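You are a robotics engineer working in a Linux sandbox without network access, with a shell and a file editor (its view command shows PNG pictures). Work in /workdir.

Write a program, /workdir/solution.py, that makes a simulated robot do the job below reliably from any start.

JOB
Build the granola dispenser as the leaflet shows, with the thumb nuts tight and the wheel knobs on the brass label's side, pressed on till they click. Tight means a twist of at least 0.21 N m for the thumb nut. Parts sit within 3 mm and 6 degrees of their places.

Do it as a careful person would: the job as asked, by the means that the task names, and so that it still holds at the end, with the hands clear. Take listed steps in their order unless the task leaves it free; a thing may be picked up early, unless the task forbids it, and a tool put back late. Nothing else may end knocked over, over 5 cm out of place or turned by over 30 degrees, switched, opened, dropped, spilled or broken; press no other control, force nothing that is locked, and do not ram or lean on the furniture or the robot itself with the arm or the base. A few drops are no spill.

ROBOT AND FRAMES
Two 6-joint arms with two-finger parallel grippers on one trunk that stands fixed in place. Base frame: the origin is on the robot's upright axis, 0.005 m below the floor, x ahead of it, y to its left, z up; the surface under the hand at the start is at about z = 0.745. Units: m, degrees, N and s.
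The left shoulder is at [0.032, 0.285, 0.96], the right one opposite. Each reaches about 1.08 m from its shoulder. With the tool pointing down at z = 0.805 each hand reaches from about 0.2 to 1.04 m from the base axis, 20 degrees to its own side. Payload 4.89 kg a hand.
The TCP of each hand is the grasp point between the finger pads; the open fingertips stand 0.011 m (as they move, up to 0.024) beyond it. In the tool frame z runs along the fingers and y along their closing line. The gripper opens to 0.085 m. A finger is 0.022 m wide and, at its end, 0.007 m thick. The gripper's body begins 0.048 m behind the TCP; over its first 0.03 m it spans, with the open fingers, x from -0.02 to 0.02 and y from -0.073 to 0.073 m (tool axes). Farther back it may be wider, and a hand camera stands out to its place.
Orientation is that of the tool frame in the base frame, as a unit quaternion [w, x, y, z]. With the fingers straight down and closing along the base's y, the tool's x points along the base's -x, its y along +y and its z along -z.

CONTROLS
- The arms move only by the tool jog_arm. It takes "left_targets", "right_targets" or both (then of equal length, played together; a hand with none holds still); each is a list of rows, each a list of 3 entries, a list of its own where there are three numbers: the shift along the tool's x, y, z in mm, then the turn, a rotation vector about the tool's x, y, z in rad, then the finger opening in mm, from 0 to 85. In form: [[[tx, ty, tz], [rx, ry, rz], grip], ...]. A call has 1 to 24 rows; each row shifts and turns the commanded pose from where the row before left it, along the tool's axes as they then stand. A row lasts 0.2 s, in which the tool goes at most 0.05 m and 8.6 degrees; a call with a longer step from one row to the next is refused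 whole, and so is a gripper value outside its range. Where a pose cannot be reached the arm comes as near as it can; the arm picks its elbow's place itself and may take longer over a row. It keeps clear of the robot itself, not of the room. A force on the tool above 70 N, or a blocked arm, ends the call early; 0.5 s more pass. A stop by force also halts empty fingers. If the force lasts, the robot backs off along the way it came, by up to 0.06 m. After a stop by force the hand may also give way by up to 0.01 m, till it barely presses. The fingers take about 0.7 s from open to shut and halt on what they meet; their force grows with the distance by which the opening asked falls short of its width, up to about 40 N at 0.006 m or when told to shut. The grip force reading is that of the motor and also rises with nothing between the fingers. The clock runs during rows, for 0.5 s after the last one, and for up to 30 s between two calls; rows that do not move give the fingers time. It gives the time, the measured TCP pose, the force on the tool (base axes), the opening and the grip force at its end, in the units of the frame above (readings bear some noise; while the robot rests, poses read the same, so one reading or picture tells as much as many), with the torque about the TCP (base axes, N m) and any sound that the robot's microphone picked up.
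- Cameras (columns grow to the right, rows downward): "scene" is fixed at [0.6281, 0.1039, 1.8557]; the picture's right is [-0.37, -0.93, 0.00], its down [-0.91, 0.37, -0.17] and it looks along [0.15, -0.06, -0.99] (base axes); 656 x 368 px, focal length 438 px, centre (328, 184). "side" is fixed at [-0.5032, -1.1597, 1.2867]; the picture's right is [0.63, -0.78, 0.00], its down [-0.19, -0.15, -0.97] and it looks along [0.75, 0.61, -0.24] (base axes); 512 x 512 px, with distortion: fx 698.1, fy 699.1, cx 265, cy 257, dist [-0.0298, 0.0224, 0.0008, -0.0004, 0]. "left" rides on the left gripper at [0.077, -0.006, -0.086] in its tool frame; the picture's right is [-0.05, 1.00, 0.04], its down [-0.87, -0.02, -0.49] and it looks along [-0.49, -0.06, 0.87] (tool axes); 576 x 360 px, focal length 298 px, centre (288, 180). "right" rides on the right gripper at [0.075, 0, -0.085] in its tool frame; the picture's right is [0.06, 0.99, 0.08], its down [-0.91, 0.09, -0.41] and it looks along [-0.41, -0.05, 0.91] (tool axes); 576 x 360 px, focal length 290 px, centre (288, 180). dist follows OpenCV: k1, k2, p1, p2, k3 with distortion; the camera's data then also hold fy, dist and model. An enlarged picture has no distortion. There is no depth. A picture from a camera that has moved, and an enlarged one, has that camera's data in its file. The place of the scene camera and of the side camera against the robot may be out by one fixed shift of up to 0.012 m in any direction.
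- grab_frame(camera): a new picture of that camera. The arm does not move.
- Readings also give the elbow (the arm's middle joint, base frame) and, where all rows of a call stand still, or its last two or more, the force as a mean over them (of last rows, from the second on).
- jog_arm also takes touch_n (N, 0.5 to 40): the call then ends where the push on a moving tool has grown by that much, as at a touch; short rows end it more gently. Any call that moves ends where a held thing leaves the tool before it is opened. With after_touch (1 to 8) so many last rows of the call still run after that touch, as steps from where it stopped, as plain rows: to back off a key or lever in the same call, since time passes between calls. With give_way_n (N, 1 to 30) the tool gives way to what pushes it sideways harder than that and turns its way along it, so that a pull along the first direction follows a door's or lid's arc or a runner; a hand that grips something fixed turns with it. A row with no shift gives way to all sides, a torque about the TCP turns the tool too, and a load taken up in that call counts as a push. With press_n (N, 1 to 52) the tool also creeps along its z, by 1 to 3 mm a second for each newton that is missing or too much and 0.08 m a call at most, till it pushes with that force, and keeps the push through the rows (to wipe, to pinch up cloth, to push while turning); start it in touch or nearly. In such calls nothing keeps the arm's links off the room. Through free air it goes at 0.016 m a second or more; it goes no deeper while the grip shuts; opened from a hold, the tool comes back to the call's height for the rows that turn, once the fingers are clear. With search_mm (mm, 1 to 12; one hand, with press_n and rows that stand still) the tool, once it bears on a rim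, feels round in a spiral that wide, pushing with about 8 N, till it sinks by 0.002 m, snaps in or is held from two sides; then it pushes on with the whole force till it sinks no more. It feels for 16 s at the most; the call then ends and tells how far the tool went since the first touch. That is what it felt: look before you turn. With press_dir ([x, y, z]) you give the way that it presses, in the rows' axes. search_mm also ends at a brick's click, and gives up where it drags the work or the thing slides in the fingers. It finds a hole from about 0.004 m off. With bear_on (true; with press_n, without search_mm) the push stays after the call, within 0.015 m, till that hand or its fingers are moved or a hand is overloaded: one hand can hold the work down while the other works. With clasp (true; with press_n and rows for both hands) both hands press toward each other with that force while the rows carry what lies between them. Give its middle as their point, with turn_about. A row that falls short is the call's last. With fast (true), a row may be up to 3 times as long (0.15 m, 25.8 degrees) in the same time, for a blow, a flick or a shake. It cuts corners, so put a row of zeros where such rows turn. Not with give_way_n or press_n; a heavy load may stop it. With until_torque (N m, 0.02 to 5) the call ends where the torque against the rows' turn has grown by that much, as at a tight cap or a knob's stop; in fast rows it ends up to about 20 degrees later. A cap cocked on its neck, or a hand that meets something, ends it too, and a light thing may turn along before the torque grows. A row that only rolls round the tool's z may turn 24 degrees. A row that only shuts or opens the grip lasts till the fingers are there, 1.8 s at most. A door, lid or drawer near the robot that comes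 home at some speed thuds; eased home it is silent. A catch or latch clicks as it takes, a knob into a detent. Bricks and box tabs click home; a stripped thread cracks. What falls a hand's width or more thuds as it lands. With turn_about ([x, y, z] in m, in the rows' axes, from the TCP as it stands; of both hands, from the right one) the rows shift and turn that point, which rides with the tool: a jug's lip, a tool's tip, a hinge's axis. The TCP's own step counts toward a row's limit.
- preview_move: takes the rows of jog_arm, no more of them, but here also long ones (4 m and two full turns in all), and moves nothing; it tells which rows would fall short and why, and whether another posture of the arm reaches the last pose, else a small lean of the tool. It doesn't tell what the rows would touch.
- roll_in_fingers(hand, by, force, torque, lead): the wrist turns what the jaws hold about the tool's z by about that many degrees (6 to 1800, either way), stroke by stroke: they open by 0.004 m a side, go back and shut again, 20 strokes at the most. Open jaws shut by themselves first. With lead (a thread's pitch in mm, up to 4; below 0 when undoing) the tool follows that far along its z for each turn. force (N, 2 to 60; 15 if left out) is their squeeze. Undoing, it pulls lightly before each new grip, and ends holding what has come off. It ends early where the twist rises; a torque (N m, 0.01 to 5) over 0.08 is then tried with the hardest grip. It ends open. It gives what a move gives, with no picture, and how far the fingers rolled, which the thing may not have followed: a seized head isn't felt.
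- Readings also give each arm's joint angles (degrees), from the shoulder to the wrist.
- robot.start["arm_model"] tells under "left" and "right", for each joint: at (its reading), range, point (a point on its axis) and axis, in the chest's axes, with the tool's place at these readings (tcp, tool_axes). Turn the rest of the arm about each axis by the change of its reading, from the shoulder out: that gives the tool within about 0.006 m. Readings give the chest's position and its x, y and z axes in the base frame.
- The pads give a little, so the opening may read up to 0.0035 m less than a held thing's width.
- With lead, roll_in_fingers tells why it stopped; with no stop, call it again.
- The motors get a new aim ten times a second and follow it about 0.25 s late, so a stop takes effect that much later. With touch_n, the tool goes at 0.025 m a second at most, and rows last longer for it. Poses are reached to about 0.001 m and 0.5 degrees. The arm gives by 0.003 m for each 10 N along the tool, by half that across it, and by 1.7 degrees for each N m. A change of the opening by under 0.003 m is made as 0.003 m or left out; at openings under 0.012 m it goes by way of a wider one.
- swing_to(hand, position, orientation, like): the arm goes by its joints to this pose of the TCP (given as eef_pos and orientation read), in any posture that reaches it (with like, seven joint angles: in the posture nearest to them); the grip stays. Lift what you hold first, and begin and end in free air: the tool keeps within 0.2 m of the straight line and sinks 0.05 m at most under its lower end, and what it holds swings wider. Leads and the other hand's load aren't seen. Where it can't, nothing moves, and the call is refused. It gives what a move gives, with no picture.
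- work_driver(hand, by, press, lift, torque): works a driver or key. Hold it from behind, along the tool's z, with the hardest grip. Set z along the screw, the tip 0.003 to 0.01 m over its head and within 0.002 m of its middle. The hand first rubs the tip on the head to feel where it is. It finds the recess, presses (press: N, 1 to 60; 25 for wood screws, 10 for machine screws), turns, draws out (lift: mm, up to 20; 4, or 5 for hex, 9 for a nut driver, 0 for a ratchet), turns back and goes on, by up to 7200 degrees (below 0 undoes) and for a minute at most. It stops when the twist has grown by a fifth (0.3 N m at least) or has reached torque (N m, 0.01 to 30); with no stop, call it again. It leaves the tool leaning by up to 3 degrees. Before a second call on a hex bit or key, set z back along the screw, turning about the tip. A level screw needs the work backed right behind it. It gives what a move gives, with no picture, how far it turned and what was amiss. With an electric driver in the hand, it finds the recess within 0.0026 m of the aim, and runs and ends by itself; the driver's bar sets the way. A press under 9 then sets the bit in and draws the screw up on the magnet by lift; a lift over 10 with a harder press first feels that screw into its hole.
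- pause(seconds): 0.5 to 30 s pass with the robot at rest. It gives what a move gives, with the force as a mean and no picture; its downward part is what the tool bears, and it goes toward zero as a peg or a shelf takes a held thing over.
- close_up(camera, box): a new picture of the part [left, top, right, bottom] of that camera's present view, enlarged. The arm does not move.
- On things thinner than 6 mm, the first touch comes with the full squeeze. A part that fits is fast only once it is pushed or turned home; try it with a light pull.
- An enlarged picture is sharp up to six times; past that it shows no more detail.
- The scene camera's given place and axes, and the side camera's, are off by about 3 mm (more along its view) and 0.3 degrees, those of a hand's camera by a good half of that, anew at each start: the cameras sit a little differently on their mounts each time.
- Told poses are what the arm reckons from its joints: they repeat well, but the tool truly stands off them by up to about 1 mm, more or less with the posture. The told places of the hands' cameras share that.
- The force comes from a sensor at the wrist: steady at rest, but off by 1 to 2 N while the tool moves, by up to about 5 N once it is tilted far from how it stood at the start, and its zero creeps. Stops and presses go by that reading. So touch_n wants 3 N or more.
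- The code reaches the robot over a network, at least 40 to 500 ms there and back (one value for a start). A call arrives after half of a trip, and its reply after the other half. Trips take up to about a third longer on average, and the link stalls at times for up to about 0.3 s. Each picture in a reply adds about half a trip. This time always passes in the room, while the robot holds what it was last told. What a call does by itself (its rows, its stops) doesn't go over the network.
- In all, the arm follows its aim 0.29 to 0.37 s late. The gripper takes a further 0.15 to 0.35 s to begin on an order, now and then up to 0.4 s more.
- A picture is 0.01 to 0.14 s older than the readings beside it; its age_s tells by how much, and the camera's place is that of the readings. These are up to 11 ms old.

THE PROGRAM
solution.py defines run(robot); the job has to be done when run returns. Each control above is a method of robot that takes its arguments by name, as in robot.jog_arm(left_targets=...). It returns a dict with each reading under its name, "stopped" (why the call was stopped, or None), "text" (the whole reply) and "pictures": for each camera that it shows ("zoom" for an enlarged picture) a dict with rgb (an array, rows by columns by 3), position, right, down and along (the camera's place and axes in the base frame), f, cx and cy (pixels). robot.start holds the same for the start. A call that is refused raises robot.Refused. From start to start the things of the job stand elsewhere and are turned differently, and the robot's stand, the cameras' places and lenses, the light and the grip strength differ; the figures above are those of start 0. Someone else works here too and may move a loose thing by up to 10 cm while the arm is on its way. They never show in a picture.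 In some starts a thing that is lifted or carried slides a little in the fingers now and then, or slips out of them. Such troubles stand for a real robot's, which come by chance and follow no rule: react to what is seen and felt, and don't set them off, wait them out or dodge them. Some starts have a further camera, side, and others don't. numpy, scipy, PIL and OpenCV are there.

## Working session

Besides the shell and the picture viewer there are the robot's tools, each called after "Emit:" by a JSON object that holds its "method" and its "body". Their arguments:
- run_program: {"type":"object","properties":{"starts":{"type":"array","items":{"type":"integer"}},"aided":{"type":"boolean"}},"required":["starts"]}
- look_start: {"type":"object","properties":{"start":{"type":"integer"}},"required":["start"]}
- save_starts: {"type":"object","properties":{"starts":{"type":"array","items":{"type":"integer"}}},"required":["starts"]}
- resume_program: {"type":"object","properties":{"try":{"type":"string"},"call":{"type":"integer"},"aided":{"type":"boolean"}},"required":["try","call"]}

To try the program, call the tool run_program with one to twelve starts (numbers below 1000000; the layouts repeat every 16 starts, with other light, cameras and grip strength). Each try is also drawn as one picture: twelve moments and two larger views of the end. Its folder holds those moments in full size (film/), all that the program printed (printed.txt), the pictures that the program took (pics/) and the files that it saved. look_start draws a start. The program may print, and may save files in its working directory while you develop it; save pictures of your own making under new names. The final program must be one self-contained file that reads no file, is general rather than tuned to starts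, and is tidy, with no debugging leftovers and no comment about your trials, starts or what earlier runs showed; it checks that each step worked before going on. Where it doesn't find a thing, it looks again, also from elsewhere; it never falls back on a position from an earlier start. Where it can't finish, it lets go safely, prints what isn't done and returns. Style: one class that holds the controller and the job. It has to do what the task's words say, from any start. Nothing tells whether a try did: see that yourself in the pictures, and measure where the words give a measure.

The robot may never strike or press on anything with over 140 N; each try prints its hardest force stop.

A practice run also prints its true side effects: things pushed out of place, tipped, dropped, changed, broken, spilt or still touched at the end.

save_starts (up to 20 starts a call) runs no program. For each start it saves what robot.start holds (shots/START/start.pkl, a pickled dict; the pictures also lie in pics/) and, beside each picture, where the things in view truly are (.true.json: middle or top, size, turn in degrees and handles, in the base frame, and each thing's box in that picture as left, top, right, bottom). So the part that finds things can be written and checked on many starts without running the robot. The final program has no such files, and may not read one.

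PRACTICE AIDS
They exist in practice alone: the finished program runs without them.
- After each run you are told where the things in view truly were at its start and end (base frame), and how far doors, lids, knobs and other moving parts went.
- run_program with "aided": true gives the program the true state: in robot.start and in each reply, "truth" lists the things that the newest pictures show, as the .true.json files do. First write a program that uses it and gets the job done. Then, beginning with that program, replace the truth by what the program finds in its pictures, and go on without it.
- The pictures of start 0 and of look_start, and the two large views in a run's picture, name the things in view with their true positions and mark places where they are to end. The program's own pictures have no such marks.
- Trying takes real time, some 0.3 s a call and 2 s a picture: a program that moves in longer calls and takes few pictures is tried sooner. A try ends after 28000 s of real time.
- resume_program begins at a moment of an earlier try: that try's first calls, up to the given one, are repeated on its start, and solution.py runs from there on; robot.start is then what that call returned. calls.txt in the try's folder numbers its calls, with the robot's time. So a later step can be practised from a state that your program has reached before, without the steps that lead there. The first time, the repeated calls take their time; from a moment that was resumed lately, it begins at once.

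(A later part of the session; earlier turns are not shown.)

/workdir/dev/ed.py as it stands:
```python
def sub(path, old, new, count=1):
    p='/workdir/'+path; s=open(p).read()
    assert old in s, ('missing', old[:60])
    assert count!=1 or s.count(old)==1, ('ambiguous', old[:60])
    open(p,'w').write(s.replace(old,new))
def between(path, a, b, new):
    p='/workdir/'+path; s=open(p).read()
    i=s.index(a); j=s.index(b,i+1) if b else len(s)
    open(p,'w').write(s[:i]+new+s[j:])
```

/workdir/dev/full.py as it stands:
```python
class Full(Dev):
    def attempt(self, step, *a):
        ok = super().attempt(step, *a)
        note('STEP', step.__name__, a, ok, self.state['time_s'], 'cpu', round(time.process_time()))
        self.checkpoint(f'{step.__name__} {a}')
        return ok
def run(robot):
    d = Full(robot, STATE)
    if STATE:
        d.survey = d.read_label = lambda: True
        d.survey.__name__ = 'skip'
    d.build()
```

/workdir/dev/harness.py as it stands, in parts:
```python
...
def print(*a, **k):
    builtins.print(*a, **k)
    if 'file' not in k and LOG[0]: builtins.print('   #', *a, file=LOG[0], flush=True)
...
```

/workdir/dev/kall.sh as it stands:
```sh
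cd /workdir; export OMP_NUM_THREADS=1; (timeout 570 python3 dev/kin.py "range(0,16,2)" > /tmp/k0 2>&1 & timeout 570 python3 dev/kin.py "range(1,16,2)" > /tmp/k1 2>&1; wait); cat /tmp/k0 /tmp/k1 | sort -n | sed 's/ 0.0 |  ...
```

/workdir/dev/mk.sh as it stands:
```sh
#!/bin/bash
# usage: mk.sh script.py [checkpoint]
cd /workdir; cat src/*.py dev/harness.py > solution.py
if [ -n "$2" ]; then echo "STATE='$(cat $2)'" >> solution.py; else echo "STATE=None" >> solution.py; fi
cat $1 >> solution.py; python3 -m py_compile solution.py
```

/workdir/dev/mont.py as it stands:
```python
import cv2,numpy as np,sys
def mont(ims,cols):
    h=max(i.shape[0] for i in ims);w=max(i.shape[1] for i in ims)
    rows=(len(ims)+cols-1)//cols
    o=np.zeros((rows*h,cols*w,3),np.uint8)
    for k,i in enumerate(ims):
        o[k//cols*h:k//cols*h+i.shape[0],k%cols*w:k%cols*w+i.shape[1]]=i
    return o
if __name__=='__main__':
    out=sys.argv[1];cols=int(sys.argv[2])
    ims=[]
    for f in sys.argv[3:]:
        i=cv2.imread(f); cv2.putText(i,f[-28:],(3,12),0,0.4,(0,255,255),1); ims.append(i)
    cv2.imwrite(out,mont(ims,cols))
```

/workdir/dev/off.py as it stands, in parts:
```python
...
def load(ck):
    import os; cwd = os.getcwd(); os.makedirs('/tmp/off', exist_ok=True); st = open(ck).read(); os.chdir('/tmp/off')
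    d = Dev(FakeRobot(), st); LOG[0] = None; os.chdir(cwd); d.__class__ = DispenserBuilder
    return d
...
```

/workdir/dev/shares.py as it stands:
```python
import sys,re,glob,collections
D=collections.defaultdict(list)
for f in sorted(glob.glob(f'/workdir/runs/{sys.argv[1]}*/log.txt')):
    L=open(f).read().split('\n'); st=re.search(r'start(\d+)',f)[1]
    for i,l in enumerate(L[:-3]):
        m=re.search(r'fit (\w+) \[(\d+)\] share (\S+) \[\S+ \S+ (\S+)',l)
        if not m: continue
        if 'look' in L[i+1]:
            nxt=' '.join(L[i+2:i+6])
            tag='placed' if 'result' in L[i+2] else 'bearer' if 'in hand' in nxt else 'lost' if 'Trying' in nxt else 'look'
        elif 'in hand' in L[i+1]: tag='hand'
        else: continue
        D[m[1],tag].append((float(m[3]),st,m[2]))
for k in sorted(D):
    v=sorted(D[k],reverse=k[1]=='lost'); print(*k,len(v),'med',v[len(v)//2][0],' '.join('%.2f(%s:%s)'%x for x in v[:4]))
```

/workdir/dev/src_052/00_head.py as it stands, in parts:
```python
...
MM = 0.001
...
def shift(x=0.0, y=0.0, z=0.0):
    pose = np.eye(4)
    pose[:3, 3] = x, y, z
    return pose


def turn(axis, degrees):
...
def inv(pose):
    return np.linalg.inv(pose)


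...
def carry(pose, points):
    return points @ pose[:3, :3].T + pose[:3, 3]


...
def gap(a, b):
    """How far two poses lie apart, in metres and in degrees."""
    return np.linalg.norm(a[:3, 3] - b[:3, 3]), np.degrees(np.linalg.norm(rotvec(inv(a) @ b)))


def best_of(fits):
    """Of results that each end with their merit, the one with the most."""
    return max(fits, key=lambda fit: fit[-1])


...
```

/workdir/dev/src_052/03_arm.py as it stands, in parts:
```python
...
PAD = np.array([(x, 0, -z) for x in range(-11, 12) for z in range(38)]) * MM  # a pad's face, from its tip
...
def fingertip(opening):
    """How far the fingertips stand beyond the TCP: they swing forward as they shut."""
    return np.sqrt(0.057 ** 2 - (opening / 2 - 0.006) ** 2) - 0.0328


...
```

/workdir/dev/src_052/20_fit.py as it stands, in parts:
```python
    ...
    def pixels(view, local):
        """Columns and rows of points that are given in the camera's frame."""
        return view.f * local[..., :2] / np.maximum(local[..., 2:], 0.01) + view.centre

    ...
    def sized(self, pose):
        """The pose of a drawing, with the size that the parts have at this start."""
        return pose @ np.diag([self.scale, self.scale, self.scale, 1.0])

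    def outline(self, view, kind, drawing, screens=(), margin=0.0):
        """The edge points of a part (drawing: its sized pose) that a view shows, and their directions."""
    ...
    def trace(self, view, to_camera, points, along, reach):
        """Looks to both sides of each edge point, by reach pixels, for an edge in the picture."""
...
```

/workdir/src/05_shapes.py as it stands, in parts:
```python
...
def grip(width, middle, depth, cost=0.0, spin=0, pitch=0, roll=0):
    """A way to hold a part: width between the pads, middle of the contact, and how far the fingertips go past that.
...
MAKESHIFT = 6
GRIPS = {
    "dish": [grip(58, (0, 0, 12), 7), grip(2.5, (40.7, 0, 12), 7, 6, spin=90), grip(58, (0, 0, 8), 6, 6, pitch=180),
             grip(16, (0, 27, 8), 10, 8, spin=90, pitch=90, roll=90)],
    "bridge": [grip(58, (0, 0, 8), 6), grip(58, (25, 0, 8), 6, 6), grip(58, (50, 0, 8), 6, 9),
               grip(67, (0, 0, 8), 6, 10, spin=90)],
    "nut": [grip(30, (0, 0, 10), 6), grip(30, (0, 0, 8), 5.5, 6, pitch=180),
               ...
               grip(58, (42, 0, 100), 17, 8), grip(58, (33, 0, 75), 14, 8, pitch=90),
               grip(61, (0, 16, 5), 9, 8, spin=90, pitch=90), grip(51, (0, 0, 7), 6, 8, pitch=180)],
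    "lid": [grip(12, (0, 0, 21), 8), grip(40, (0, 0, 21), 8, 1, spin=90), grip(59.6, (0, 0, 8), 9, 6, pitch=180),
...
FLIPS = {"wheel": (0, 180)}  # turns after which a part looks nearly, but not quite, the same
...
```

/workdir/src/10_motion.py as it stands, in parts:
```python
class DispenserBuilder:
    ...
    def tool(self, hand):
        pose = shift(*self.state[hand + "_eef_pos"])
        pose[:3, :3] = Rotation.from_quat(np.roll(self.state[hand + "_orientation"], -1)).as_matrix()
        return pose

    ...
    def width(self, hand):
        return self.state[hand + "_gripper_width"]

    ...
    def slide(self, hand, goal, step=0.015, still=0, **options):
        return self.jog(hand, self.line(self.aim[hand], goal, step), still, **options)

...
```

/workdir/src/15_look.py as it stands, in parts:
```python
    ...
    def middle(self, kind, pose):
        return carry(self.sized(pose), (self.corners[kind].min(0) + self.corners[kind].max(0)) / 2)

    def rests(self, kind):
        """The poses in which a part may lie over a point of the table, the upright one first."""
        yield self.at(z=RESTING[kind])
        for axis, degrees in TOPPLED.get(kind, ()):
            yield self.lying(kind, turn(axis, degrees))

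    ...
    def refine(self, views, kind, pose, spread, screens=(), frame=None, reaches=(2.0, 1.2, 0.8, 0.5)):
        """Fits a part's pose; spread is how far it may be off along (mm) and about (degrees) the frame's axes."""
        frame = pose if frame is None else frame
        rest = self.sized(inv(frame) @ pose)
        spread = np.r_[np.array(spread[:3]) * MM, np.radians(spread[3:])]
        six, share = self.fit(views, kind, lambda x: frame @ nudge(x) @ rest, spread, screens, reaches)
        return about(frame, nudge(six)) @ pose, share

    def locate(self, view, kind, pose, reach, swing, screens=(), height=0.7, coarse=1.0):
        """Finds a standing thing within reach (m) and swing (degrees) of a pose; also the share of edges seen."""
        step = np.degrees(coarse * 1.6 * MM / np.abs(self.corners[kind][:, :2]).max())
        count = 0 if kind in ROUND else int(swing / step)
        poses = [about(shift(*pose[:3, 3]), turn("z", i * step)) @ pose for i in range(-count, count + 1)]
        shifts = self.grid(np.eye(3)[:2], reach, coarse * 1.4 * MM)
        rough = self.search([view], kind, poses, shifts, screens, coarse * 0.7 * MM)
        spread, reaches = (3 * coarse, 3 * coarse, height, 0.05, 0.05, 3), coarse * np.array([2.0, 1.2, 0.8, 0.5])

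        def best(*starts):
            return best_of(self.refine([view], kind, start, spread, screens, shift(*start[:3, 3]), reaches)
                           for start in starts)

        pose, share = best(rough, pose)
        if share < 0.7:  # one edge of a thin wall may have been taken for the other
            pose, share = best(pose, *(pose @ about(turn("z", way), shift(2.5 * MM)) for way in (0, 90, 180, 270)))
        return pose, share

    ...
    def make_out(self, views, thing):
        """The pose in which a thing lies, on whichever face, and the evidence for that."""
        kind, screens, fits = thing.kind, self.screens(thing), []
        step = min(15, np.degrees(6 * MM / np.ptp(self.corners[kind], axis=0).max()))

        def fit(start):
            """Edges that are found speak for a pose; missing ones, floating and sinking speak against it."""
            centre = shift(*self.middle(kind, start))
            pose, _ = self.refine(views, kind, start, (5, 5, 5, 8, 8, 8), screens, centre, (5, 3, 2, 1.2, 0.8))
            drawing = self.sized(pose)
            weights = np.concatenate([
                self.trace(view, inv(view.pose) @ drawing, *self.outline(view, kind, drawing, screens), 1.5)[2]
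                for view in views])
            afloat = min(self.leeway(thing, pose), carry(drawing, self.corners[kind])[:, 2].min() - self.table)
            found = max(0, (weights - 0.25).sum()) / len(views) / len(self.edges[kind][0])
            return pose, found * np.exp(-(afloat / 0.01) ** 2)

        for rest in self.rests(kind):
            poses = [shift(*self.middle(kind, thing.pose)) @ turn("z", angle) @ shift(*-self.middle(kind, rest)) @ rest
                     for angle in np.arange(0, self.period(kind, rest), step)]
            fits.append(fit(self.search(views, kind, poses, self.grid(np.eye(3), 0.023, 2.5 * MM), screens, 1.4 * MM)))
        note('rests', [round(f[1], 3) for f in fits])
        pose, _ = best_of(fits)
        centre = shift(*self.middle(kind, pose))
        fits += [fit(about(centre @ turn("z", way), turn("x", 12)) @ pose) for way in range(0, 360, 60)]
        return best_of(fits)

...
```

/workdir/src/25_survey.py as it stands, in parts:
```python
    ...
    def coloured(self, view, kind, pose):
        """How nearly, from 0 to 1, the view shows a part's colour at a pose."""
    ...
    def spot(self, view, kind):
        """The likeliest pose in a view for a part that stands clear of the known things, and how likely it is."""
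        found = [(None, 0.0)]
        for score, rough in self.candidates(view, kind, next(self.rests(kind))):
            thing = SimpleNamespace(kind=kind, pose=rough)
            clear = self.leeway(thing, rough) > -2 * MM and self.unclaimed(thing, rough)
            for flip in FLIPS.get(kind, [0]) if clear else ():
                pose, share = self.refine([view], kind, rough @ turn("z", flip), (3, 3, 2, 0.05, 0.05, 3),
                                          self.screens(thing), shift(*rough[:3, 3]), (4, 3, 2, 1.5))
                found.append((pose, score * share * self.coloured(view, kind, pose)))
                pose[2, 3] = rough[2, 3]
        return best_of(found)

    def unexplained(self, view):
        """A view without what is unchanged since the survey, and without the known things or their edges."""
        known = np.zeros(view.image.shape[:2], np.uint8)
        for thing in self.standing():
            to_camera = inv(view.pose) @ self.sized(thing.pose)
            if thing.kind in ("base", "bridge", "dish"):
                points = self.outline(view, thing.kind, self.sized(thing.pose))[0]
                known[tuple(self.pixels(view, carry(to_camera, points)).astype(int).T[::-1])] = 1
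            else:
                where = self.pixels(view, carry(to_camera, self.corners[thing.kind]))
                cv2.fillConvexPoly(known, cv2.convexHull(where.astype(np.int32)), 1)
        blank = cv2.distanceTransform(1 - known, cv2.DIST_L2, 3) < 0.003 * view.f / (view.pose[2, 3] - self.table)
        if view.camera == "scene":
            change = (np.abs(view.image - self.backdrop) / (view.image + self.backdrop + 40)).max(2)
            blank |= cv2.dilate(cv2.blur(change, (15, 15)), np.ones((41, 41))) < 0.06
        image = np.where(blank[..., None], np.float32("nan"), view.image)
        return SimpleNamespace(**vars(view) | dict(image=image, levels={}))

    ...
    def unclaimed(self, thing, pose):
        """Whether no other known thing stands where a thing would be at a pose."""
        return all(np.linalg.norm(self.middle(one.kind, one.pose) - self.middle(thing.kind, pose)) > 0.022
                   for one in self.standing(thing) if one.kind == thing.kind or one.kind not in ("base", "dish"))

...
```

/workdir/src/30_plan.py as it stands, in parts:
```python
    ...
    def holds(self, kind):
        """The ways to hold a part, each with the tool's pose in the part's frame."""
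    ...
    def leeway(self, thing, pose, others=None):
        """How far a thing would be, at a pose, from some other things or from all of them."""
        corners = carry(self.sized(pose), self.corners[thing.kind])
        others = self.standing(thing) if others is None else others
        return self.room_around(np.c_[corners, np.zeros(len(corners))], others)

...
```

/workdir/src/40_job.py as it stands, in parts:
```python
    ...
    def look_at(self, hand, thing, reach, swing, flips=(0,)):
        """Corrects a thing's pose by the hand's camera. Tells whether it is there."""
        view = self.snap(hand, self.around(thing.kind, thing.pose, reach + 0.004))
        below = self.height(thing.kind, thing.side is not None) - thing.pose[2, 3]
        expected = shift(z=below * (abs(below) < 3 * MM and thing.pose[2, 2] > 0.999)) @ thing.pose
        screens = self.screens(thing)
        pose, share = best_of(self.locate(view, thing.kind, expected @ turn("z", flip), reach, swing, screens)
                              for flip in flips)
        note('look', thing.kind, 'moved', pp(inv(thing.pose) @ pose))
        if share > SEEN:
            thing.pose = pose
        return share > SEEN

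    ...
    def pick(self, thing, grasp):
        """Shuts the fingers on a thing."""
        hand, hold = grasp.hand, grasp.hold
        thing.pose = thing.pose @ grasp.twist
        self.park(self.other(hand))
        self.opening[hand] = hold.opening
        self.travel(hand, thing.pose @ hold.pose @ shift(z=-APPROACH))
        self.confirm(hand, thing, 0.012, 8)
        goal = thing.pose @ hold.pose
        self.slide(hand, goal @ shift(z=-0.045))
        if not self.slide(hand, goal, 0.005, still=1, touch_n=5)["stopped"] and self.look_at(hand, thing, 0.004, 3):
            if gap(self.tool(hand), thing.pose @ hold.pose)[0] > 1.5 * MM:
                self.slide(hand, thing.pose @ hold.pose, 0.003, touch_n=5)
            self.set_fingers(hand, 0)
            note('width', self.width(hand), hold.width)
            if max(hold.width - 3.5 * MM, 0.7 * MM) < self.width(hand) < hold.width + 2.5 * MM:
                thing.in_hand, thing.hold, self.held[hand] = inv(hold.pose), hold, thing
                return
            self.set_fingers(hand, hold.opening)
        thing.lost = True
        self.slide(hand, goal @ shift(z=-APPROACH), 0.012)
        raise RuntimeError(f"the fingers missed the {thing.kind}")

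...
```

```bash
cd /workdir && python3 - <<'E'
exec(open('dev/ed.py').read())
sub('src/15_look.py','''    def locate(self, view, kind''','''    def evidence(self, views, kind, pose, screens):
        """How clearly the views show a part's edges at a pose, as a share of all of them; missing ones count against."""
        drawing = self.sized(pose)
        weights = np.concatenate([
            self.trace(view, inv(view.pose) @ drawing, *self.outline(view, kind, drawing, screens), 1.5)[2]
            for view in views])
        return max(0, (weights - 0.25).sum()) / len(views) / len(self.edges[kind][0])

    def locate(self, view, kind''')
between('src/15_look.py','''            """Edges that are found speak for a pose''','''        for rest in self.rests(kind):
            poses = [shift(*self.middle(kind, thing.pose))''','''            """Floating over what could bear the part, or sinking into it, speaks against a pose."""
            centre = shift(*self.middle(kind, start))
            pose, _ = self.refine(views, kind, start, (5, 5, 5, 8, 8, 8), screens, centre, (5, 3, 2, 1.2, 0.8))
            lowest = carry(self.sized(pose), self.corners[kind])[:, 2].min()
            afloat = min(self.leeway(thing, pose), lowest - self.table)
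            return pose, self.evidence(views, kind, pose, screens) * np.exp(-(afloat / 0.01) ** 2)

''')
between('src/25_survey.py','''            clear = self.leeway(thing, rough)''','''        return best_of(found)''','''            if self.leeway(thing, rough) > -2 * MM and self.unclaimed(thing, rough):
                screens = self.screens(thing)
                fits = [self.refine([view], kind, rough @ turn("z", flip), (3, 3, 2, 0.05, 0.05, 3), screens,
                                    shift(*rough[:3, 3]), (4, 3, 2, 1.5)) for flip in FLIPS.get(kind, [0])]
                pose, share = max(fits, key=lambda fit: self.evidence([view], kind, fit[0], screens))
                found.append((pose, score * share * self.coloured(view, kind, pose)))
                pose[2, 3] = rough[2, 3]
''')
sub('src/40_job.py','''        pose, share = best_of(self.locate(view, thing.kind, expected @ turn("z", flip), reach, swing, screens)
                              for flip in flips)
''','''        fits = [self.locate(view, thing.kind, expected @ turn("z", flip), reach, swing, screens) for flip in flips]
        pose, share = max(fits, key=lambda fit: self.evidence([view], thing.kind, fit[0], screens))
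''')
sub('src/40_job.py','''        if not self.slide(hand, goal, 0.005, still=1, touch_n=5)["stopped"] and self.look_at(hand, thing, 0.004, 3):
''','''        self.slide(hand, goal, 0.005, still=1, touch_n=5)
        if gap(self.tool(hand), goal)[0] < 3 * MM and self.look_at(hand, thing, 0.004, 3):
''')
E
W=200 dev/ctx.sh 057_start132 "fingers missed the hopper" 16 0 1; cat dev/pics.py
```

```text
657 {R: 8} 1791.5 r [0.691, -0.1914, 0.8485] F[1.4, 0.0, 0.0] w0.0524 g0.2 
   # STEP fetch_from_behind (hopper,) True 1791.5 cpu 294
   # plan cost 20.34 right tilt 45 w 0.059 hopper direct False
   # move over hopper 20.34 right tilt 45
658 {R: 17} 1803.7 r [0.9232, -0.514, 0.9405] F[2.6, 1.2, 1.0] w0.0732 g0.2 
659 {R: 4, touch_n: 12} 1806.2 r [0.924, -0.5136, 0.9081] F[2.2, 0.5, 1.8] w0.0732 g0.1 
   # fit hopper [660] share 0.55 [1009.8 -507.6 849.3 | 179.74 -0.33 -86.56]
   # look hopper moved [-0.4 -1.4 1.0 | 0.00 -0.01 0.08]
661 {R: 3} 1808.0 r [0.9497, -0.5105, 0.8822] F[1.7, 0.6, 2.0] w0.0732 g0.2 
662 {R: 11, touch_n: 5} 1811.0 r [0.9814, -0.5089, 0.8508] F[1.5, 0.3, 1.9] w0.0732 g0.1 
   # fit hopper [663] share 0.51 [1009.3 -507.5 849.1 | 179.74 -0.33 -86.56]
   # look hopper moved [-0.1 0.5 0.2 | 0.00 -0.00 -0.00]
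664 {R: 2} 1814.1 r [0.9815, -0.5089, 0.8519] F[2.2, 0.1, 5.6] w0.0648 g38.5 
   # width 0.0648 0.0588040340862923
665 {R: 2} 1815.7 r [0.9819, -0.5091, 0.8504] F[2.2, 0.4, 1.2] w0.0737 g0.1 
666 {R: 7} 1817.9 r [0.9257, -0.5119, 0.9071] F[2.8, 0.9, 1.7] w0.0737 g0.0 
   # Trying again: the fingers missed the hopper.
"""pics.py run out cols call... : montage of the pictures taken by these calls"""
exec(open('/workdir/dev/off.py').read())
run='/workdir/runs/'+sys.argv[1]; pf=pic_files(run); ims=[]
for a in sys.argv[4:]:
    lo,hi=map(int,(a.split('-')*2)[:2])
    for n in sorted(pf):
        if lo<=n<=hi:
            im=cv2.imread(pf[n][1]); cv2.putText(im,f'{n} {pf[n][0]}',(3,14),0,0.5,(0,255,255),1); ims.append(im)
cv2.imwrite(sys.argv[2],mont(ims,int(sys.argv[3])))
```

```bash
cd /workdir && python3 - <<'E'
import cv2,glob,numpy as np
fs=sorted(glob.glob('runs/057_start132/f_066[03]*'))
ims=[cv2.imread(f) for f in fs]
cv2.imwrite('v/h132.png',cv2.resize(np.hstack(ims[:2]),None,fx=1.3,fy=1.3))
E
```

```text
(no output)
```

View /workdir/v/h132.png

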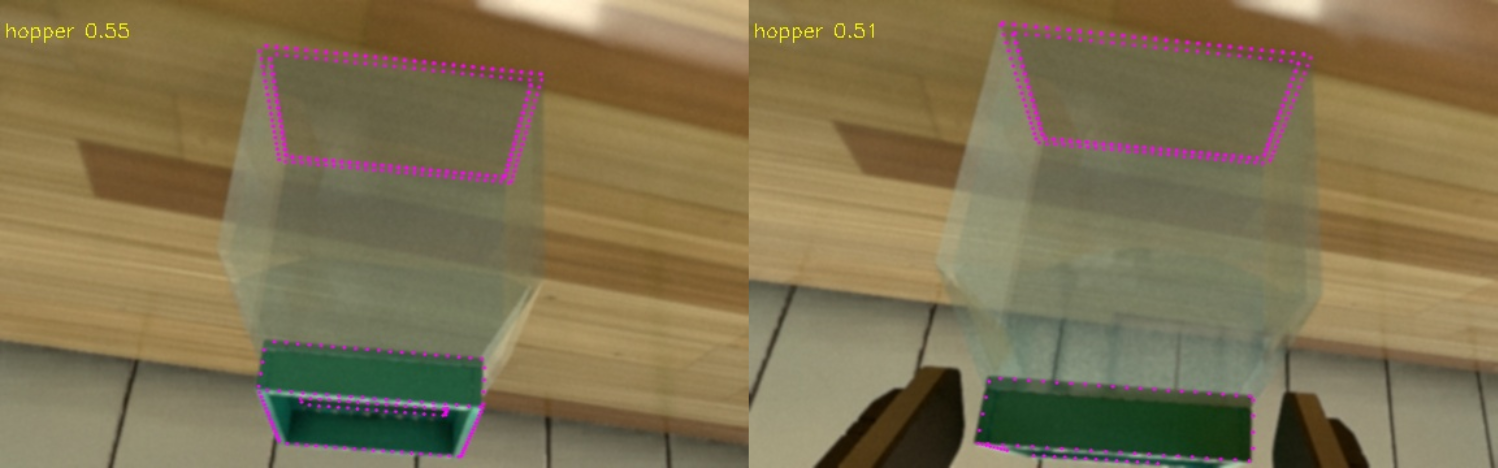

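```bash
cd /workdir && cat > /tmp/a.py <<'E'
exec(open('/workdir/dev/off.py').read())
d=load(sorted(glob.glob('runs/057_start132/ck*'))[-1])
for mid,depth in (((0,16,5),9),((0,16,2),9),((0,16,0),9)):
    GRIPS['hopper']=[grip(61,mid,depth,8,spin=90,pitch=90)]
    o=[]
    for h in list(d.holds('hopper'))[:15]:
        p=carry(h.pose@shift(z=fingertip(h.width)),PAD)/d.scale/MM
        p=p[np.abs(p[:,1])<25.5]
        o.append('%d:%.0f/%d'%(h.tilt,p[:,2].max(),((p[:,2]>0)&(p[:,2]<14.3)).sum()))
    builtins.print(mid,*o)
E
python3 /tmp/a.py
```

```text
(0, 16, 5) 0:16/234 -10:18/235 10:17/224 -20:20/219 20:17/199 -30:21/214 30:19/195 -38:22/208 38:20/201 -45:23/202 45:21/202 -52:25/201 52:22/208 -60:31/195 60:21/214
(0, 16, 2) 0:13/234 -10:15/232 10:14/207 -20:17/221 20:14/172 -30:18/204 30:16/172 -38:19/192 38:17/176 -45:20/182 45:18/182 -52:22/176 52:19/192 -60:28/174 60:18/204
(0, 16, 0) 0:11/207 -10:13/207 10:12/176 -20:15/208 20:12/143 -30:16/186 30:14/147 -38:17/172 38:15/154 -45:18/168 45:16/164 -52:20/155 52:17/172 -60:26/157 60:16/186
```

```bash
cd /workdir && python3 - <<'E'
exec(open('dev/ed.py').read())
sub('src/05_shapes.py','grip(61, (0, 16, 5), 9, 8','grip(61, (0, 16, 1), 9, 8')
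sub('src/40_job.py','''            if max(hold.width - 3.5 * MM, 0.7 * MM) < self.width(hand) < hold.width + 2.5 * MM:
''','''            widest = hold.width + (2.5 if hold.cost < MAKESHIFT else 7) * MM
            if max(hold.width - 3.5 * MM, 0.7 * MM) < self.width(hand) < widest:
''')
E
grep -n "Trying\|examined\|spot\|suspect\|STEP" runs/057_start133/log.txt | tail -40 | cut -c1-150;  cat dev/sp2.py
```

```text
715:   # Trying again: TEST drop hopper 0.16.
730:   # spot hopper 0.0
731:   # suspect 0.27 [0.84 0.27 0.78]
732:   # suspect 0.23 [0.92 0.25 0.78]
733:   # suspect 0.21 [0.93 0.29 0.78]
734:   # suspect 0.14 [0.95 0.32 0.79]
743:   # examined hopper 0.039 3 [906.5 287.0 759.2 | 91.00 -0.36 -80.20]
751:   # examined hopper 0.002 3 [906.7 290.2 743.2 | 87.39 -2.02 -80.31]
759:   # examined hopper 0.015 3 [876.1 259.0 773.0 | 78.90 -6.63 98.58]
767:   # examined hopper 0.187 3 [887.9 285.1 760.9 | 90.03 0.04 100.78]
775:   # examined hopper 0.217 3 [888.0 285.1 760.7 | 89.99 -0.33 100.83]
776:   # Trying again: no arm can bring a hopper to its place.
791:   # spot hopper 0.0
792:   # suspect 0.23 [0.92 0.25 0.78]
793:   # suspect 0.22 [0.93 0.29 0.78]
794:   # suspect 0.21 [0.84 0.27 0.78]
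795:   # suspect 0.14 [0.95 0.32 0.79]
805:   # examined hopper 0.058 3 [884.9 253.8 759.8 | 76.27 -5.79 99.52]
813:   # examined hopper 0.105 3 [892.4 259.8 761.3 | 90.12 2.04 99.31]
814:   # Trying again: no arm can bring a hopper to its place.
829:   # spot hopper 0.0
830:   # suspect 0.27 [0.84 0.26 0.78]
831:   # suspect 0.23 [0.92 0.25 0.78]
832:   # suspect 0.21 [0.93 0.29 0.78]
833:   # suspect 0.14 [0.95 0.32 0.79]
842:   # examined hopper 0.033 3 [908.3 286.5 769.8 | 87.34 -13.60 -79.86]
850:   # examined hopper 0.01 3 [908.0 284.0 748.2 | 87.54 -1.20 -80.58]
858:   # examined hopper 0.017 3 [878.0 257.1 769.9 | 78.57 -3.05 96.07]
866:   # examined hopper 0.196 3 [887.9 285.0 760.8 | 90.05 -0.37 100.80]
874:   # examined hopper 0.218 3 [888.2 285.2 760.3 | 89.82 -0.49 100.86]
875:   # Trying again: no arm can bring a hopper to its place.
890:   # spot hopper 0.0
891:   # suspect 0.23 [0.92 0.25 0.78]
892:   # suspect 0.22 [0.93 0.29 0.78]
893:   # suspect 0.21 [0.84 0.27 0.78]
894:   # suspect 0.14 [0.95 0.32 0.79]
895:   # suspect 0.13 [0.96 0.23 0.79]
905:   # examined hopper 0.053 3 [884.5 254.3 759.7 | 75.94 -7.05 99.63]
913:   # examined hopper 0.103 3 [892.9 258.9 761.1 | 90.12 1.20 100.14]
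914:   # STEP add ('hopper', 1) False 1816.8 cpu 501
exec(open('/workdir/dev/sp.py').read().split("if __name__")[0])
import resource
# margins: the merit of true parts, and of the best false one once the true ones are taken
for run in sorted(sum((glob.glob('/workdir/runs/'+a) for a in sys.argv[1:]),[])):
    if not glob.glob(run+'/ck*'): continue
    d,V=scene(run); true=list(d.things); d.things=[t for t in true if t.kind=='leaflet']; out=[]; t0=time.time()
    for k in COLOURS:
        TT=[t for t in true if t.kind==k]; ms=[]
        for _ in TT:
            p,m=d.spot(V,k); t=min(TT,key=lambda t:gap(t.pose,p)[0]) if p is not None else None
            ms.append('%.2f'%m+('' if t and gap(t.pose,p)[0]<.01 else '!!')); 
            if t: d.things.append(t)
        out.append(f"{k[:2]} {' '.join(ms)}/{d.spot(V,k)[1]:.2f}".replace('0.','.'))
    print(run[-11:],*out,round(time.time()-t0),resource.getrusage(0).ru_maxrss//1000,flush=True)
```

```bash
cd /workdir && timeout 280 python3 dev/hs.py hopper 057_start133; python3 - <<'E'
exec(open('dev/ed.py').read())
sub('src/25_survey.py','''            else:
                where = self.pixels(view, carry(to_camera, self.corners[thing.kind]))''','''            elif thing.kind != "leaflet" or view.camera != "scene":
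                where = self.pixels(view, carry(to_camera, self.corners[thing.kind]))''')
E
timeout 280 python3 dev/hs.py hopper 057_start133
```

```text
057_start133 440 tilt 90 spot 0.00 301/90 | suspects ['47/1', '40/174', '36/89'] [0.15, 0.14, 0.14]
057_start133 440 tilt 90 spot 0.00 301/90 | suspects ['1/0', '53/89', '62/89'] [0.45, 0.24, 0.23]
```

```bash
cd /workdir && for s in 130 131 132 133 134 136; do echo "== $s"; grep "Trying\|STEP\|checkpoint" runs/057_start$s/log.txt | tail -9 | cut -c1-110; done
```

```text
== 130
   # checkpoint 393 add ('nut', -1)
   # STEP fetch_from_behind ('chute',) True 1212.2 cpu 141
   # checkpoint 393 fetch_from_behind ('chute',)
   # Trying again: TEST drop chute 0.11.
   # Trying again: no arm can bring a chute to its place.
   # Trying again: no arm can bring a chute to its place.
   # Trying again: no arm can bring a chute to its place.
   # STEP add ('chute', 1) False 1427.3 cpu 240
   # checkpoint 474 add ('chute', 1)
== 131
   # checkpoint 324 add ('nut', -1)
   # STEP fetch_from_behind ('chute',) True 1042.5 cpu 122
   # checkpoint 324 fetch_from_behind ('chute',)
   # Trying again: TEST drop chute 0.12.
   # Trying again: no arm can bring a chute to its place.
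   # Trying again: no arm can bring a chute to its place.
   # Trying again: no arm can bring a chute to its place.
   # STEP add ('chute', 1) False 1258.7 cpu 219
   # checkpoint 441 add ('chute', 1)
== 132
   # Trying again: TEST drop hopper 0.17.
   # Trying again: TEST drop hopper 0.16.
   # STEP fetch_from_behind ('hopper',) True 1791.5 cpu 294
   # checkpoint 657 fetch_from_behind ('hopper',)
   # Trying again: the fingers missed the hopper.
   # Trying again: the fingers missed the hopper.
   # Trying again: the fingers missed the hopper.
   # STEP add ('hopper', -1) False 2509.1 cpu 672
   # checkpoint 870 add ('hopper', -1)
== 133
   # checkpoint 388 fit_knob ('knob', -1)
   # STEP fetch_from_behind ('hopper',) True 1157.4 cpu 78
   # checkpoint 388 fetch_from_behind ('hopper',)
   # Trying again: TEST drop hopper 0.16.
   # Trying again: no arm can bring a hopper to its place.
   # Trying again: no arm can bring a hopper to its place.
   # Trying again: no arm can bring a hopper to its place.
   # STEP add ('hopper', 1) False 1816.8 cpu 501
   # checkpoint 547 add ('hopper', 1)
== 134
   # checkpoint 433 add ('chute', 1)
   # STEP add ('wheel', -1) True 1215.7 cpu 130
   # checkpoint 453 add ('wheel', -1)
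   # Trying again: TEST drop wheel 0.19.
   # Trying again: the wheel lies the other way round.
   # Trying again: the wheel lies the other way round.
   # Trying again: the wheel lies the other way round.
   # STEP add ('wheel', 1) False 1334.3 cpu 157
   # checkpoint 505 add ('wheel', 1)
== 136
   # checkpoint 487 add ('hopper', 1)
   # Trying again: TEST drop hopper 0.15.
   # STEP add ('hopper', -1) True 1735.0 cpu 284
   # checkpoint 600 add ('hopper', -1)
   # Trying again: TEST drop lid 0.17.
   # STEP add ('lid', 1) True 1861.7 cpu 309
   # checkpoint 658 add ('lid', 1)
   # STEP add ('lid', -1) True 1911.3 cpu 311
   # checkpoint 681 add ('lid', -1)
```

```bash
cd /workdir && bash dev/kall.sh | cut -c1-220
```

```text
0 |di r-10:1.6 r0:0.5 |br r0:0.4 |dr DRAW [105.5 10.8 0.00] 0.103>0.001 t0 |nu r0:2.5 l0:3.1 |ch r0:1.7 l-45:5.9 |wh l0:0.4 l0:0.3 |kn l60:3.4 r60:5.2 |ho r0:0.5 l-45:6.1 |li r-20:5.4 r-20:5.1 rows 1561 t 29
1 |di r-20:2.4 l-10:3.9S r0:2.1 |br r-10:0.7 |dr DRAW [52.3 -79.2 -0.00] 0.093>0.000 t-10 |nu l0:3.0 r0:2.9 |ch r0:0.4 l-20:3.4 |wh l0:0.8 r0:1.9 |kn r60:3.0 r60:3.2 |ho l-30:4.0 r-45:8.2 |li r-20:3.4 l-20:4.4 rows 1787 
2 |di l0:1.7 l0:0.8 |br l10:2.0 |dr DRAW [29.2 131.0 70.00] 0.235>0.000 t10 |nu l-10:3.9S l0:1.8 l-20:4.2S l0:1.8 |ch l0:0.5 l-30:1.8 |wh l0:0.2 l10:0.6 |kn l-45:3.3 l-45:4.0 |ho l0:0.5 r0:3.4S l0:1.5 |li l20:3.8 r-20:9.
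3 |di r-10:1.5 r-20:0.8 |br r-10:0.4 |dr DRAW [-150.0 0.0 0.00] 0.140>0.000 t-10 |nu r0:1.5 r-10:3.7S r0:1.6 |ch r-10:0.7 r0:0.7 |wh r0:0.2 r30:1.0 |kn r-45:3.4 r-45:3.4 |ho r-10:0.2 r-10:0.3 |li r20:3.6 l10:8.6S r20:4.7
4 |di r0:1.8 r0:0.7 |br r0:0.8 |dr |nu r0:3.5 l0:4.6S r0:2.9 |ch r0:0.3 l-20:3.7S r0:1.4 |wh r-20:0.9 r0:0.8 |kn r60:2.8 r60:2.8 |ma r-30:2.9M |ho r-10:1.0 r-10:0.8 |li r-20:3.4 r-30:6.6 rows 1642 t 40
5 |di l-10:1.7 r-20:15.1S l10:2.1 |br l0:0.5 |dr DRAW [-12.8 -60.5 0.00] 0.056>0.000 t0 |nu r0:2.8 r0:1.6 |ch r-10:0.4 r-20:2.2 |wh r0:0.8 l0:1.9 |kn l60:3.4 r60:4.0 |ho l-10:1.8 l-20:9.1S l0:0.6 |li l-20:3.5 r-20:4.3 ro
6 |di r38:5.3 l-20:2.1 |br l-20:1.0 |dr DRAW [184.8 -62.3 0.00] 0.192>0.000 t-20 |nu l0:2.0 l0:1.8 |ch l0:0.7 r0:1.6 |wh r0:0.8 l0:1.5 |kn l-45:3.5 r0:6.3S l60:4.7 |ho l0:0.1 r-30:10.7S r-10:0.7 |li r-20:5.0 l10:5.2 rows
7 |di l0:1.8 l-20:2.7 |br l0:0.6 |dr |nu l0:2.5 l0:1.8 |ch l0:0.4 r-38:3.7 |wh r0:1.7 l0:2.0 |kn l60:3.2 l38:4.0 |ma l0:2.2M l-20:7.2M |ho l-10:0.6 r-52:7.2S l0:1.8 |li l-20:3.6 l-20:3.8 rows 1601 t 36
8 |di l-10:2.0 r20:3.3 |br l0:1.8 |dr DRAW [-4.3 -61.7 -0.00] 0.050>0.000 t0 |nu l0:5.2S r0:3.2 l0:3.2 |ch l-10:0.6 r0:1.3 |wh l-10:2.0 l0:9.2S l0:0.4 |kn r60:4.1 r60:3.0 |ho r-20:1.2 l0:1.7 |li l-30:4.4 r-20:5.1 rows 18
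9 |di l-20:1.9 r-10:3.7S l-20:1.9 |br l-10:0.5 |dr DRAW [146.7 -31.2 -0.00] 0.150>0.000 t-10 |nu l0:1.6 r0:4.4S l0:2.8 |ch l-10:0.7 l-10:0.9 |wh l0:0.4 l-30:9.4S l0:0.3 |kn l-45:3.5 l-45:3.5 |ho l0:0.3 l-10:0.5 |li l-10:
10 |di r-10:1.9 r0:0.7 |br r-10:0.8 |dr |nu l0:3.1 r0:3.1 |ch l-10:2.5 r-45:5.2 |wh r0:1.2 r10:0.8 |kn r60:3.0 r-45:4.0 |ma r-45:7.2M |ho r-30:1.7 l-30:3.2 |li l-20:3.8 l45:8.7 rows 1557 t 35
11 |di l10:2.0 r0:2.1 |br r-20:1.3 |dr |nu l0:2.8 r0:2.9 |ma l-38:5.9M |ch l0:0.3 l-10:0.6 |wh l0:0.6 l0:0.7 |kn l60:2.8 l60:3.2 |ho l0:0.7 r-20:2.4 |li r-30:4.0 l-38:6.0 rows 1644 t 35
12 |di r0:1.3 r0:0.2 |br r10:0.5 |dr DRAW [-29.7 -4.2 0.00] 0.026>0.000 t0 |nu r0:1.9 r0:2.0 |ch r0:0.6 l-10:2.2 |wh r0:1.5 r45:1.6 |kn r60:3.3 r-45:3.9 |ma r-30:8.6M |ho r0:0.3 l-20:2.0 |li r-20:5.3 r30:4.8 rows 1501 t 
13 |di l-10:1.5 l0:0.5 |br l-10:0.5 |dr DRAW [-129.1 39.5 -10.00] 0.160>0.006 t-10 |nu l0:2.2 r0:3.0 |ch l0:1.8 r-45:6.3 |wh l0:1.7 r-30:10.2S r0:0.4 |kn r60:3.3 l-45:4.6 |ho l0:0.4 r-20:2.0 |li l-20:5.3 r-20:5.3 rows 17
14 |di l-10:3.4 r0:3.6S l-20:1.9 |br l-10:0.4 |dr DRAW [149.8 16.5 0.00] 0.144>0.000 t-10 |nu l0:1.6 r0:2.8 |ch r-20:1.2 l0:1.8 |wh l0:0.3 r0:2.1 |kn l60:4.7 l-45:3.5 |ho l0:0.2 r-30:11.1S r-20:1.2 |li r-30:4.2 l20:5.0 r
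15 |di r0:1.8 r-20:1.4 |br r0:0.7 |dr DRAW [16.0 -13.9 0.00] 0.017>0.000 t0 |nu l0:2.7 r0:2.8 |ch l-10:1.5 r-38:4.9S r-30:2.4 |wh r0:0.9 l-10:2.7 |kn l60:3.0 l60:3.3 |ho l-20:1.1 r-20:2.4 |li r-10:3.3 l-30:4.9 rows 1697 
```

```bash
cd /workdir && cat /tmp/k0 /tmp/k1 | grep -ci "fail\|error\|no arm"; dev/mk.sh dev/full.py runs/057_start130/ck_0474.txt
```

```text
0
```

Emit:
{"method": "resume_program", "body": {"try": "057_start130", "call": 474}}

```text
start 130: the program ran to its end; ended at 2361 s after 342 calls; force stops 0; side effects: none; picture: runs/058_start130/film.png
truly, at the start (base frame, m): granola dispenser base middle [0.904, 0.167, 0.795], turned 76.0 degrees; bridge plate middle [0.667, 0.039, 0.748], turned -62.0 degrees; crumb dish middle [0.615, 0.279, 0.751], turned 0.0 degrees; granola chute middle [0.849, 0.525, 0.78], turned 74.0 degrees; portion wheel middle [0.725, 0.597, 0.762], turned -152.0 degrees; granola hopper middle [0.586, 0.504, 0.8], turned 112.0 degrees; hopper lid middle [0.993, -0.148, 0.756], turned 4.0 degrees; crumb dish middle [0.807, -0.031, 0.751], turned 106.0 degrees; granola chute middle [0.716, -0.328, 0.78], turned -118.0 degrees; portion wheel middle [0.75, -0.173, 0.762], turned -95.0 degrees; granola hopper middle [0.891, -0.337, 0.8], turned 109.0 degrees; hopper lid middle [0.708, 0.465, 0.756], turned -1.0 degrees; thumb nut middle [0.914, -0.048, 0.751], turned 29.0 degrees; wheel knob middle [0.663, 0.403, 0.755], turned 154.0 degrees; thumb nut middle [0.678, -0.251, 0.751], turned 20.0 degrees; wheel knob middle [0.743, 0.14, 0.755], turned 38.0 degrees
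truly, at the end (base frame, m): granola dispenser base middle [0.792, 0.226, 0.795], turned 143.0 degrees; bridge plate middle [0.791, 0.226, 0.829], turned 143.0 degrees; crumb dish middle [0.752, 0.255, 0.767], turned 143.0 degrees; granola chute middle [0.83, 0.197, 0.85], turned 144.0 degrees; portion wheel middle [0.756, 0.26, 0.859], turned 143.0 degrees; granola hopper middle [0.83, 0.196, 0.932], turned -36.0 degrees; hopper lid middle [0.751, 0.254, 0.995], turned 144.0 degrees; crumb dish middle [0.831, 0.195, 0.767], turned -37.0 degrees; granola chute middle [0.751, 0.254, 0.85], turned -37.0 degrees; portion wheel middle [0.834, 0.203, 0.859], turned 144.0 degrees; granola hopper middle [0.751, 0.254, 0.932], turned 144.0 degrees; hopper lid middle [0.83, 0.196, 0.995], turned -36.0 degrees; thumb nut middle [0.889, 0.152, 0.841], turned -64.0 degrees; wheel knob middle [0.854, 0.23, 0.859], turned 144.0 degrees; thumb nut middle [0.694, 0.299, 0.841], turned -143.0 degrees; wheel knob middle [0.776, 0.287, 0.859], turned -37.0 degrees
Trying again: the wheel lies the other way round.
The dispenser is built.
```

```bash
cd /workdir && dev/mk.sh dev/full.py runs/057_start131/ck_0441.txt
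```

```text
(no output)
```

Emit:
{"method": "resume_program", "body": {"try": "057_start131", "call": 441}}

```text
start 131: the program ran to its end; ended at 2159 s after 357 calls; force stops 0; side effects: none; picture: runs/059_start131/film.png
truly, at the start (base frame, m): granola dispenser base middle [0.941, -0.336, 0.786], turned 0.0 degrees; bridge plate middle [0.721, -0.189, 0.738], turned -100.0 degrees; crumb dish middle [0.742, 0.03, 0.741], turned -24.0 degrees; granola chute middle [0.964, -0.19, 0.771], turned -5.0 degrees; portion wheel middle [0.917, 0.089, 0.752], turned -128.0 degrees; granola hopper middle [0.919, -0.087, 0.792], turned -159.0 degrees; hopper lid middle [0.907, 0.225, 0.747], turned -25.0 degrees; crumb dish middle [0.635, -0.518, 0.741], turned -147.0 degrees; granola chute middle [0.586, -0.637, 0.771], turned 87.0 degrees; portion wheel middle [0.72, -0.617, 0.752], turned -72.0 degrees; granola hopper middle [0.935, -0.629, 0.792], turned -68.0 degrees; hopper lid middle [0.785, -0.508, 0.747], turned 18.0 degrees; thumb nut middle [0.818, 0.024, 0.741], turned -55.0 degrees; wheel knob middle [0.727, -0.675, 0.745], turned -124.0 degrees; thumb nut middle [0.934, -0.762, 0.741], turned 49.0 degrees; wheel knob middle [0.825, -0.058, 0.745], turned -71.0 degrees
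truly, at the end (base frame, m): granola dispenser base middle [0.81, -0.379, 0.786], turned -1.0 degrees; bridge plate middle [0.81, -0.379, 0.822], turned 179.0 degrees; crumb dish middle [0.861, -0.379, 0.757], turned 0.0 degrees; granola chute middle [0.759, -0.379, 0.842], turned 0.0 degrees; portion wheel middle [0.759, -0.387, 0.852], turned 0.0 degrees; granola hopper middle [0.758, -0.379, 0.927], turned 180.0 degrees; hopper lid middle [0.758, -0.38, 0.992], turned 180.0 degrees; crumb dish middle [0.759, -0.378, 0.757], turned -1.0 degrees; granola chute middle [0.86, -0.38, 0.842], turned -1.0 degrees; portion wheel middle [0.859, -0.388, 0.852], turned -1.0 degrees; granola hopper middle [0.86, -0.38, 0.927], turned -1.0 degrees; hopper lid middle [0.86, -0.379, 0.992], turned -1.0 degrees; thumb nut middle [0.935, -0.38, 0.834], turned 168.0 degrees; wheel knob middle [0.859, -0.422, 0.852], turned 179.0 degrees; thumb nut middle [0.685, -0.378, 0.834], turned -116.0 degrees; wheel knob middle [0.758, -0.421, 0.852], turned 0.0 degrees
The dispenser is built.
```

```bash
cd /workdir && dev/mk.sh dev/full.py runs/057_start132/ck_0870.txt; python3 dev/shares.py 05[89] | grep "hopper\|lid"; python3 dev/shares.py 037 | grep "hopper"
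```

```text
hopper bearer 4 med 0.95 0.85(131:746) 0.88(131:786) 0.95(130:803) 0.98(130:764)
hopper hand 4 med 0.91 0.91(130:744) 0.91(131:703) 0.91(131:723) 0.92(130:703)
hopper look 12 med 0.85 0.79(131:473) 0.81(131:718) 0.82(130:698) 0.82(130:722)
hopper placed 4 med 0.91 0.90(131:712) 0.91(130:712) 0.91(130:754) 0.94(131:736)
lid hand 4 med 0.84 0.80(130:804) 0.84(131:747) 0.84(131:787) 0.87(130:765)
lid look 12 med 0.79 0.65(131:765) 0.67(130:783) 0.69(131:782) 0.77(130:798)
lid placed 4 med 0.93 0.82(130:813) 0.88(130:776) 0.93(131:756) 0.93(131:796)
hopper bearer 24 med 0.93 0.76(112:559) 0.87(113:516) 0.88(107:419) 0.88(110:485)
hopper hand 25 med 0.84 0.48(113:497) 0.63(106:350) 0.71(112:515) 0.77(109:380)
hopper look 62 med 0.84 0.70(110:431) 0.72(103:291) 0.72(107:369) 0.72(114:528)
hopper placed 24 med 0.88 0.72(107:409) 0.80(111:400) 0.82(113:482) 0.83(107:382)
```

Emit:
{"method": "resume_program", "body": {"try": "057_start132", "call": 870}}

```text
start 132: the program ran to its end; ended at 3363 s after 268 calls; force stops 0; side effects: none; picture: runs/060_start132/film.png
truly, at the start (base frame, m): granola dispenser base middle [0.849, -0.152, 0.787], turned -91.0 degrees; bridge plate middle [0.701, -0.1, 0.741], turned -98.0 degrees; crumb dish middle [0.75, 0.097, 0.744], turned -6.0 degrees; granola chute middle [0.999, 0.194, 0.773], turned -7.0 degrees; portion wheel middle [0.77, 0.21, 0.754], turned -98.0 degrees; granola hopper middle [1.033, -0.188, 0.793], turned -5.0 degrees; hopper lid middle [0.868, 0.098, 0.749], turned -29.0 degrees; crumb dish middle [0.689, -0.353, 0.744], turned -54.0 degrees; granola chute middle [0.926, -0.536, 0.773], turned -177.0 degrees; portion wheel middle [0.803, -0.468, 0.754],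 turned -73.0 degrees; granola hopper middle [0.945, -0.36, 0.793], turned 145.0 degrees; hopper lid middle [0.785, -0.369, 0.749], turned -105.0 degrees; thumb nut middle [0.686, 0.168, 0.743], turned -135.0 degrees; wheel knob middle [0.616, -0.395, 0.747], turned -108.0 degrees; thumb nut middle [0.89, 0.265, 0.743], turned 155.0 degrees; wheel knob middle [0.754, -0.521, 0.747], turned -159.0 degrees
truly, at the end (base frame, m): granola dispenser base middle [0.849, -0.151, 0.787], turned -91.0 degrees; bridge plate middle [0.85, -0.151, 0.822], turned -91.0 degrees; crumb dish middle [0.851, -0.103, 0.759], turned 89.0 degrees; granola chute middle [0.85, -0.2, 0.842], turned -91.0 degrees; portion wheel middle [0.844, -0.102, 0.851], turned -91.0 degrees; granola hopper middle [0.94, 0.144, 0.768], turned -19.0 degrees; hopper lid middle [0.867, 0.098, 0.749], turned -29.0 degrees; crumb dish middle [0.849, -0.2, 0.759], turned 89.0 degrees; granola chute middle [0.851, -0.102, 0.842], turned -91.0 degrees; portion wheel middle [0.843, -0.2, 0.851], turned -90.0 degrees; granola hopper middle [0.703, 0.061, 0.764], turned -158.0 degrees; hopper lid middle [0.68, -0.159, 0.749], turned -160.0 degrees; thumb nut middle [0.852, -0.03, 0.834], turned 63.0 degrees; wheel knob middle [0.811, -0.101, 0.851], turned -91.0 degrees; thumb nut middle [0.847, -0.273, 0.834], turned -48.0 degrees; wheel knob middle [0.809, -0.2, 0.851], turned -90.0 degrees
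Trying again: the left arm was held up on its way.
Trying again: the left arm was held up on its way.
Trying again: the left arm was held up on its way.
Not done: first hopper, second hopper, first lid, second lid.
```

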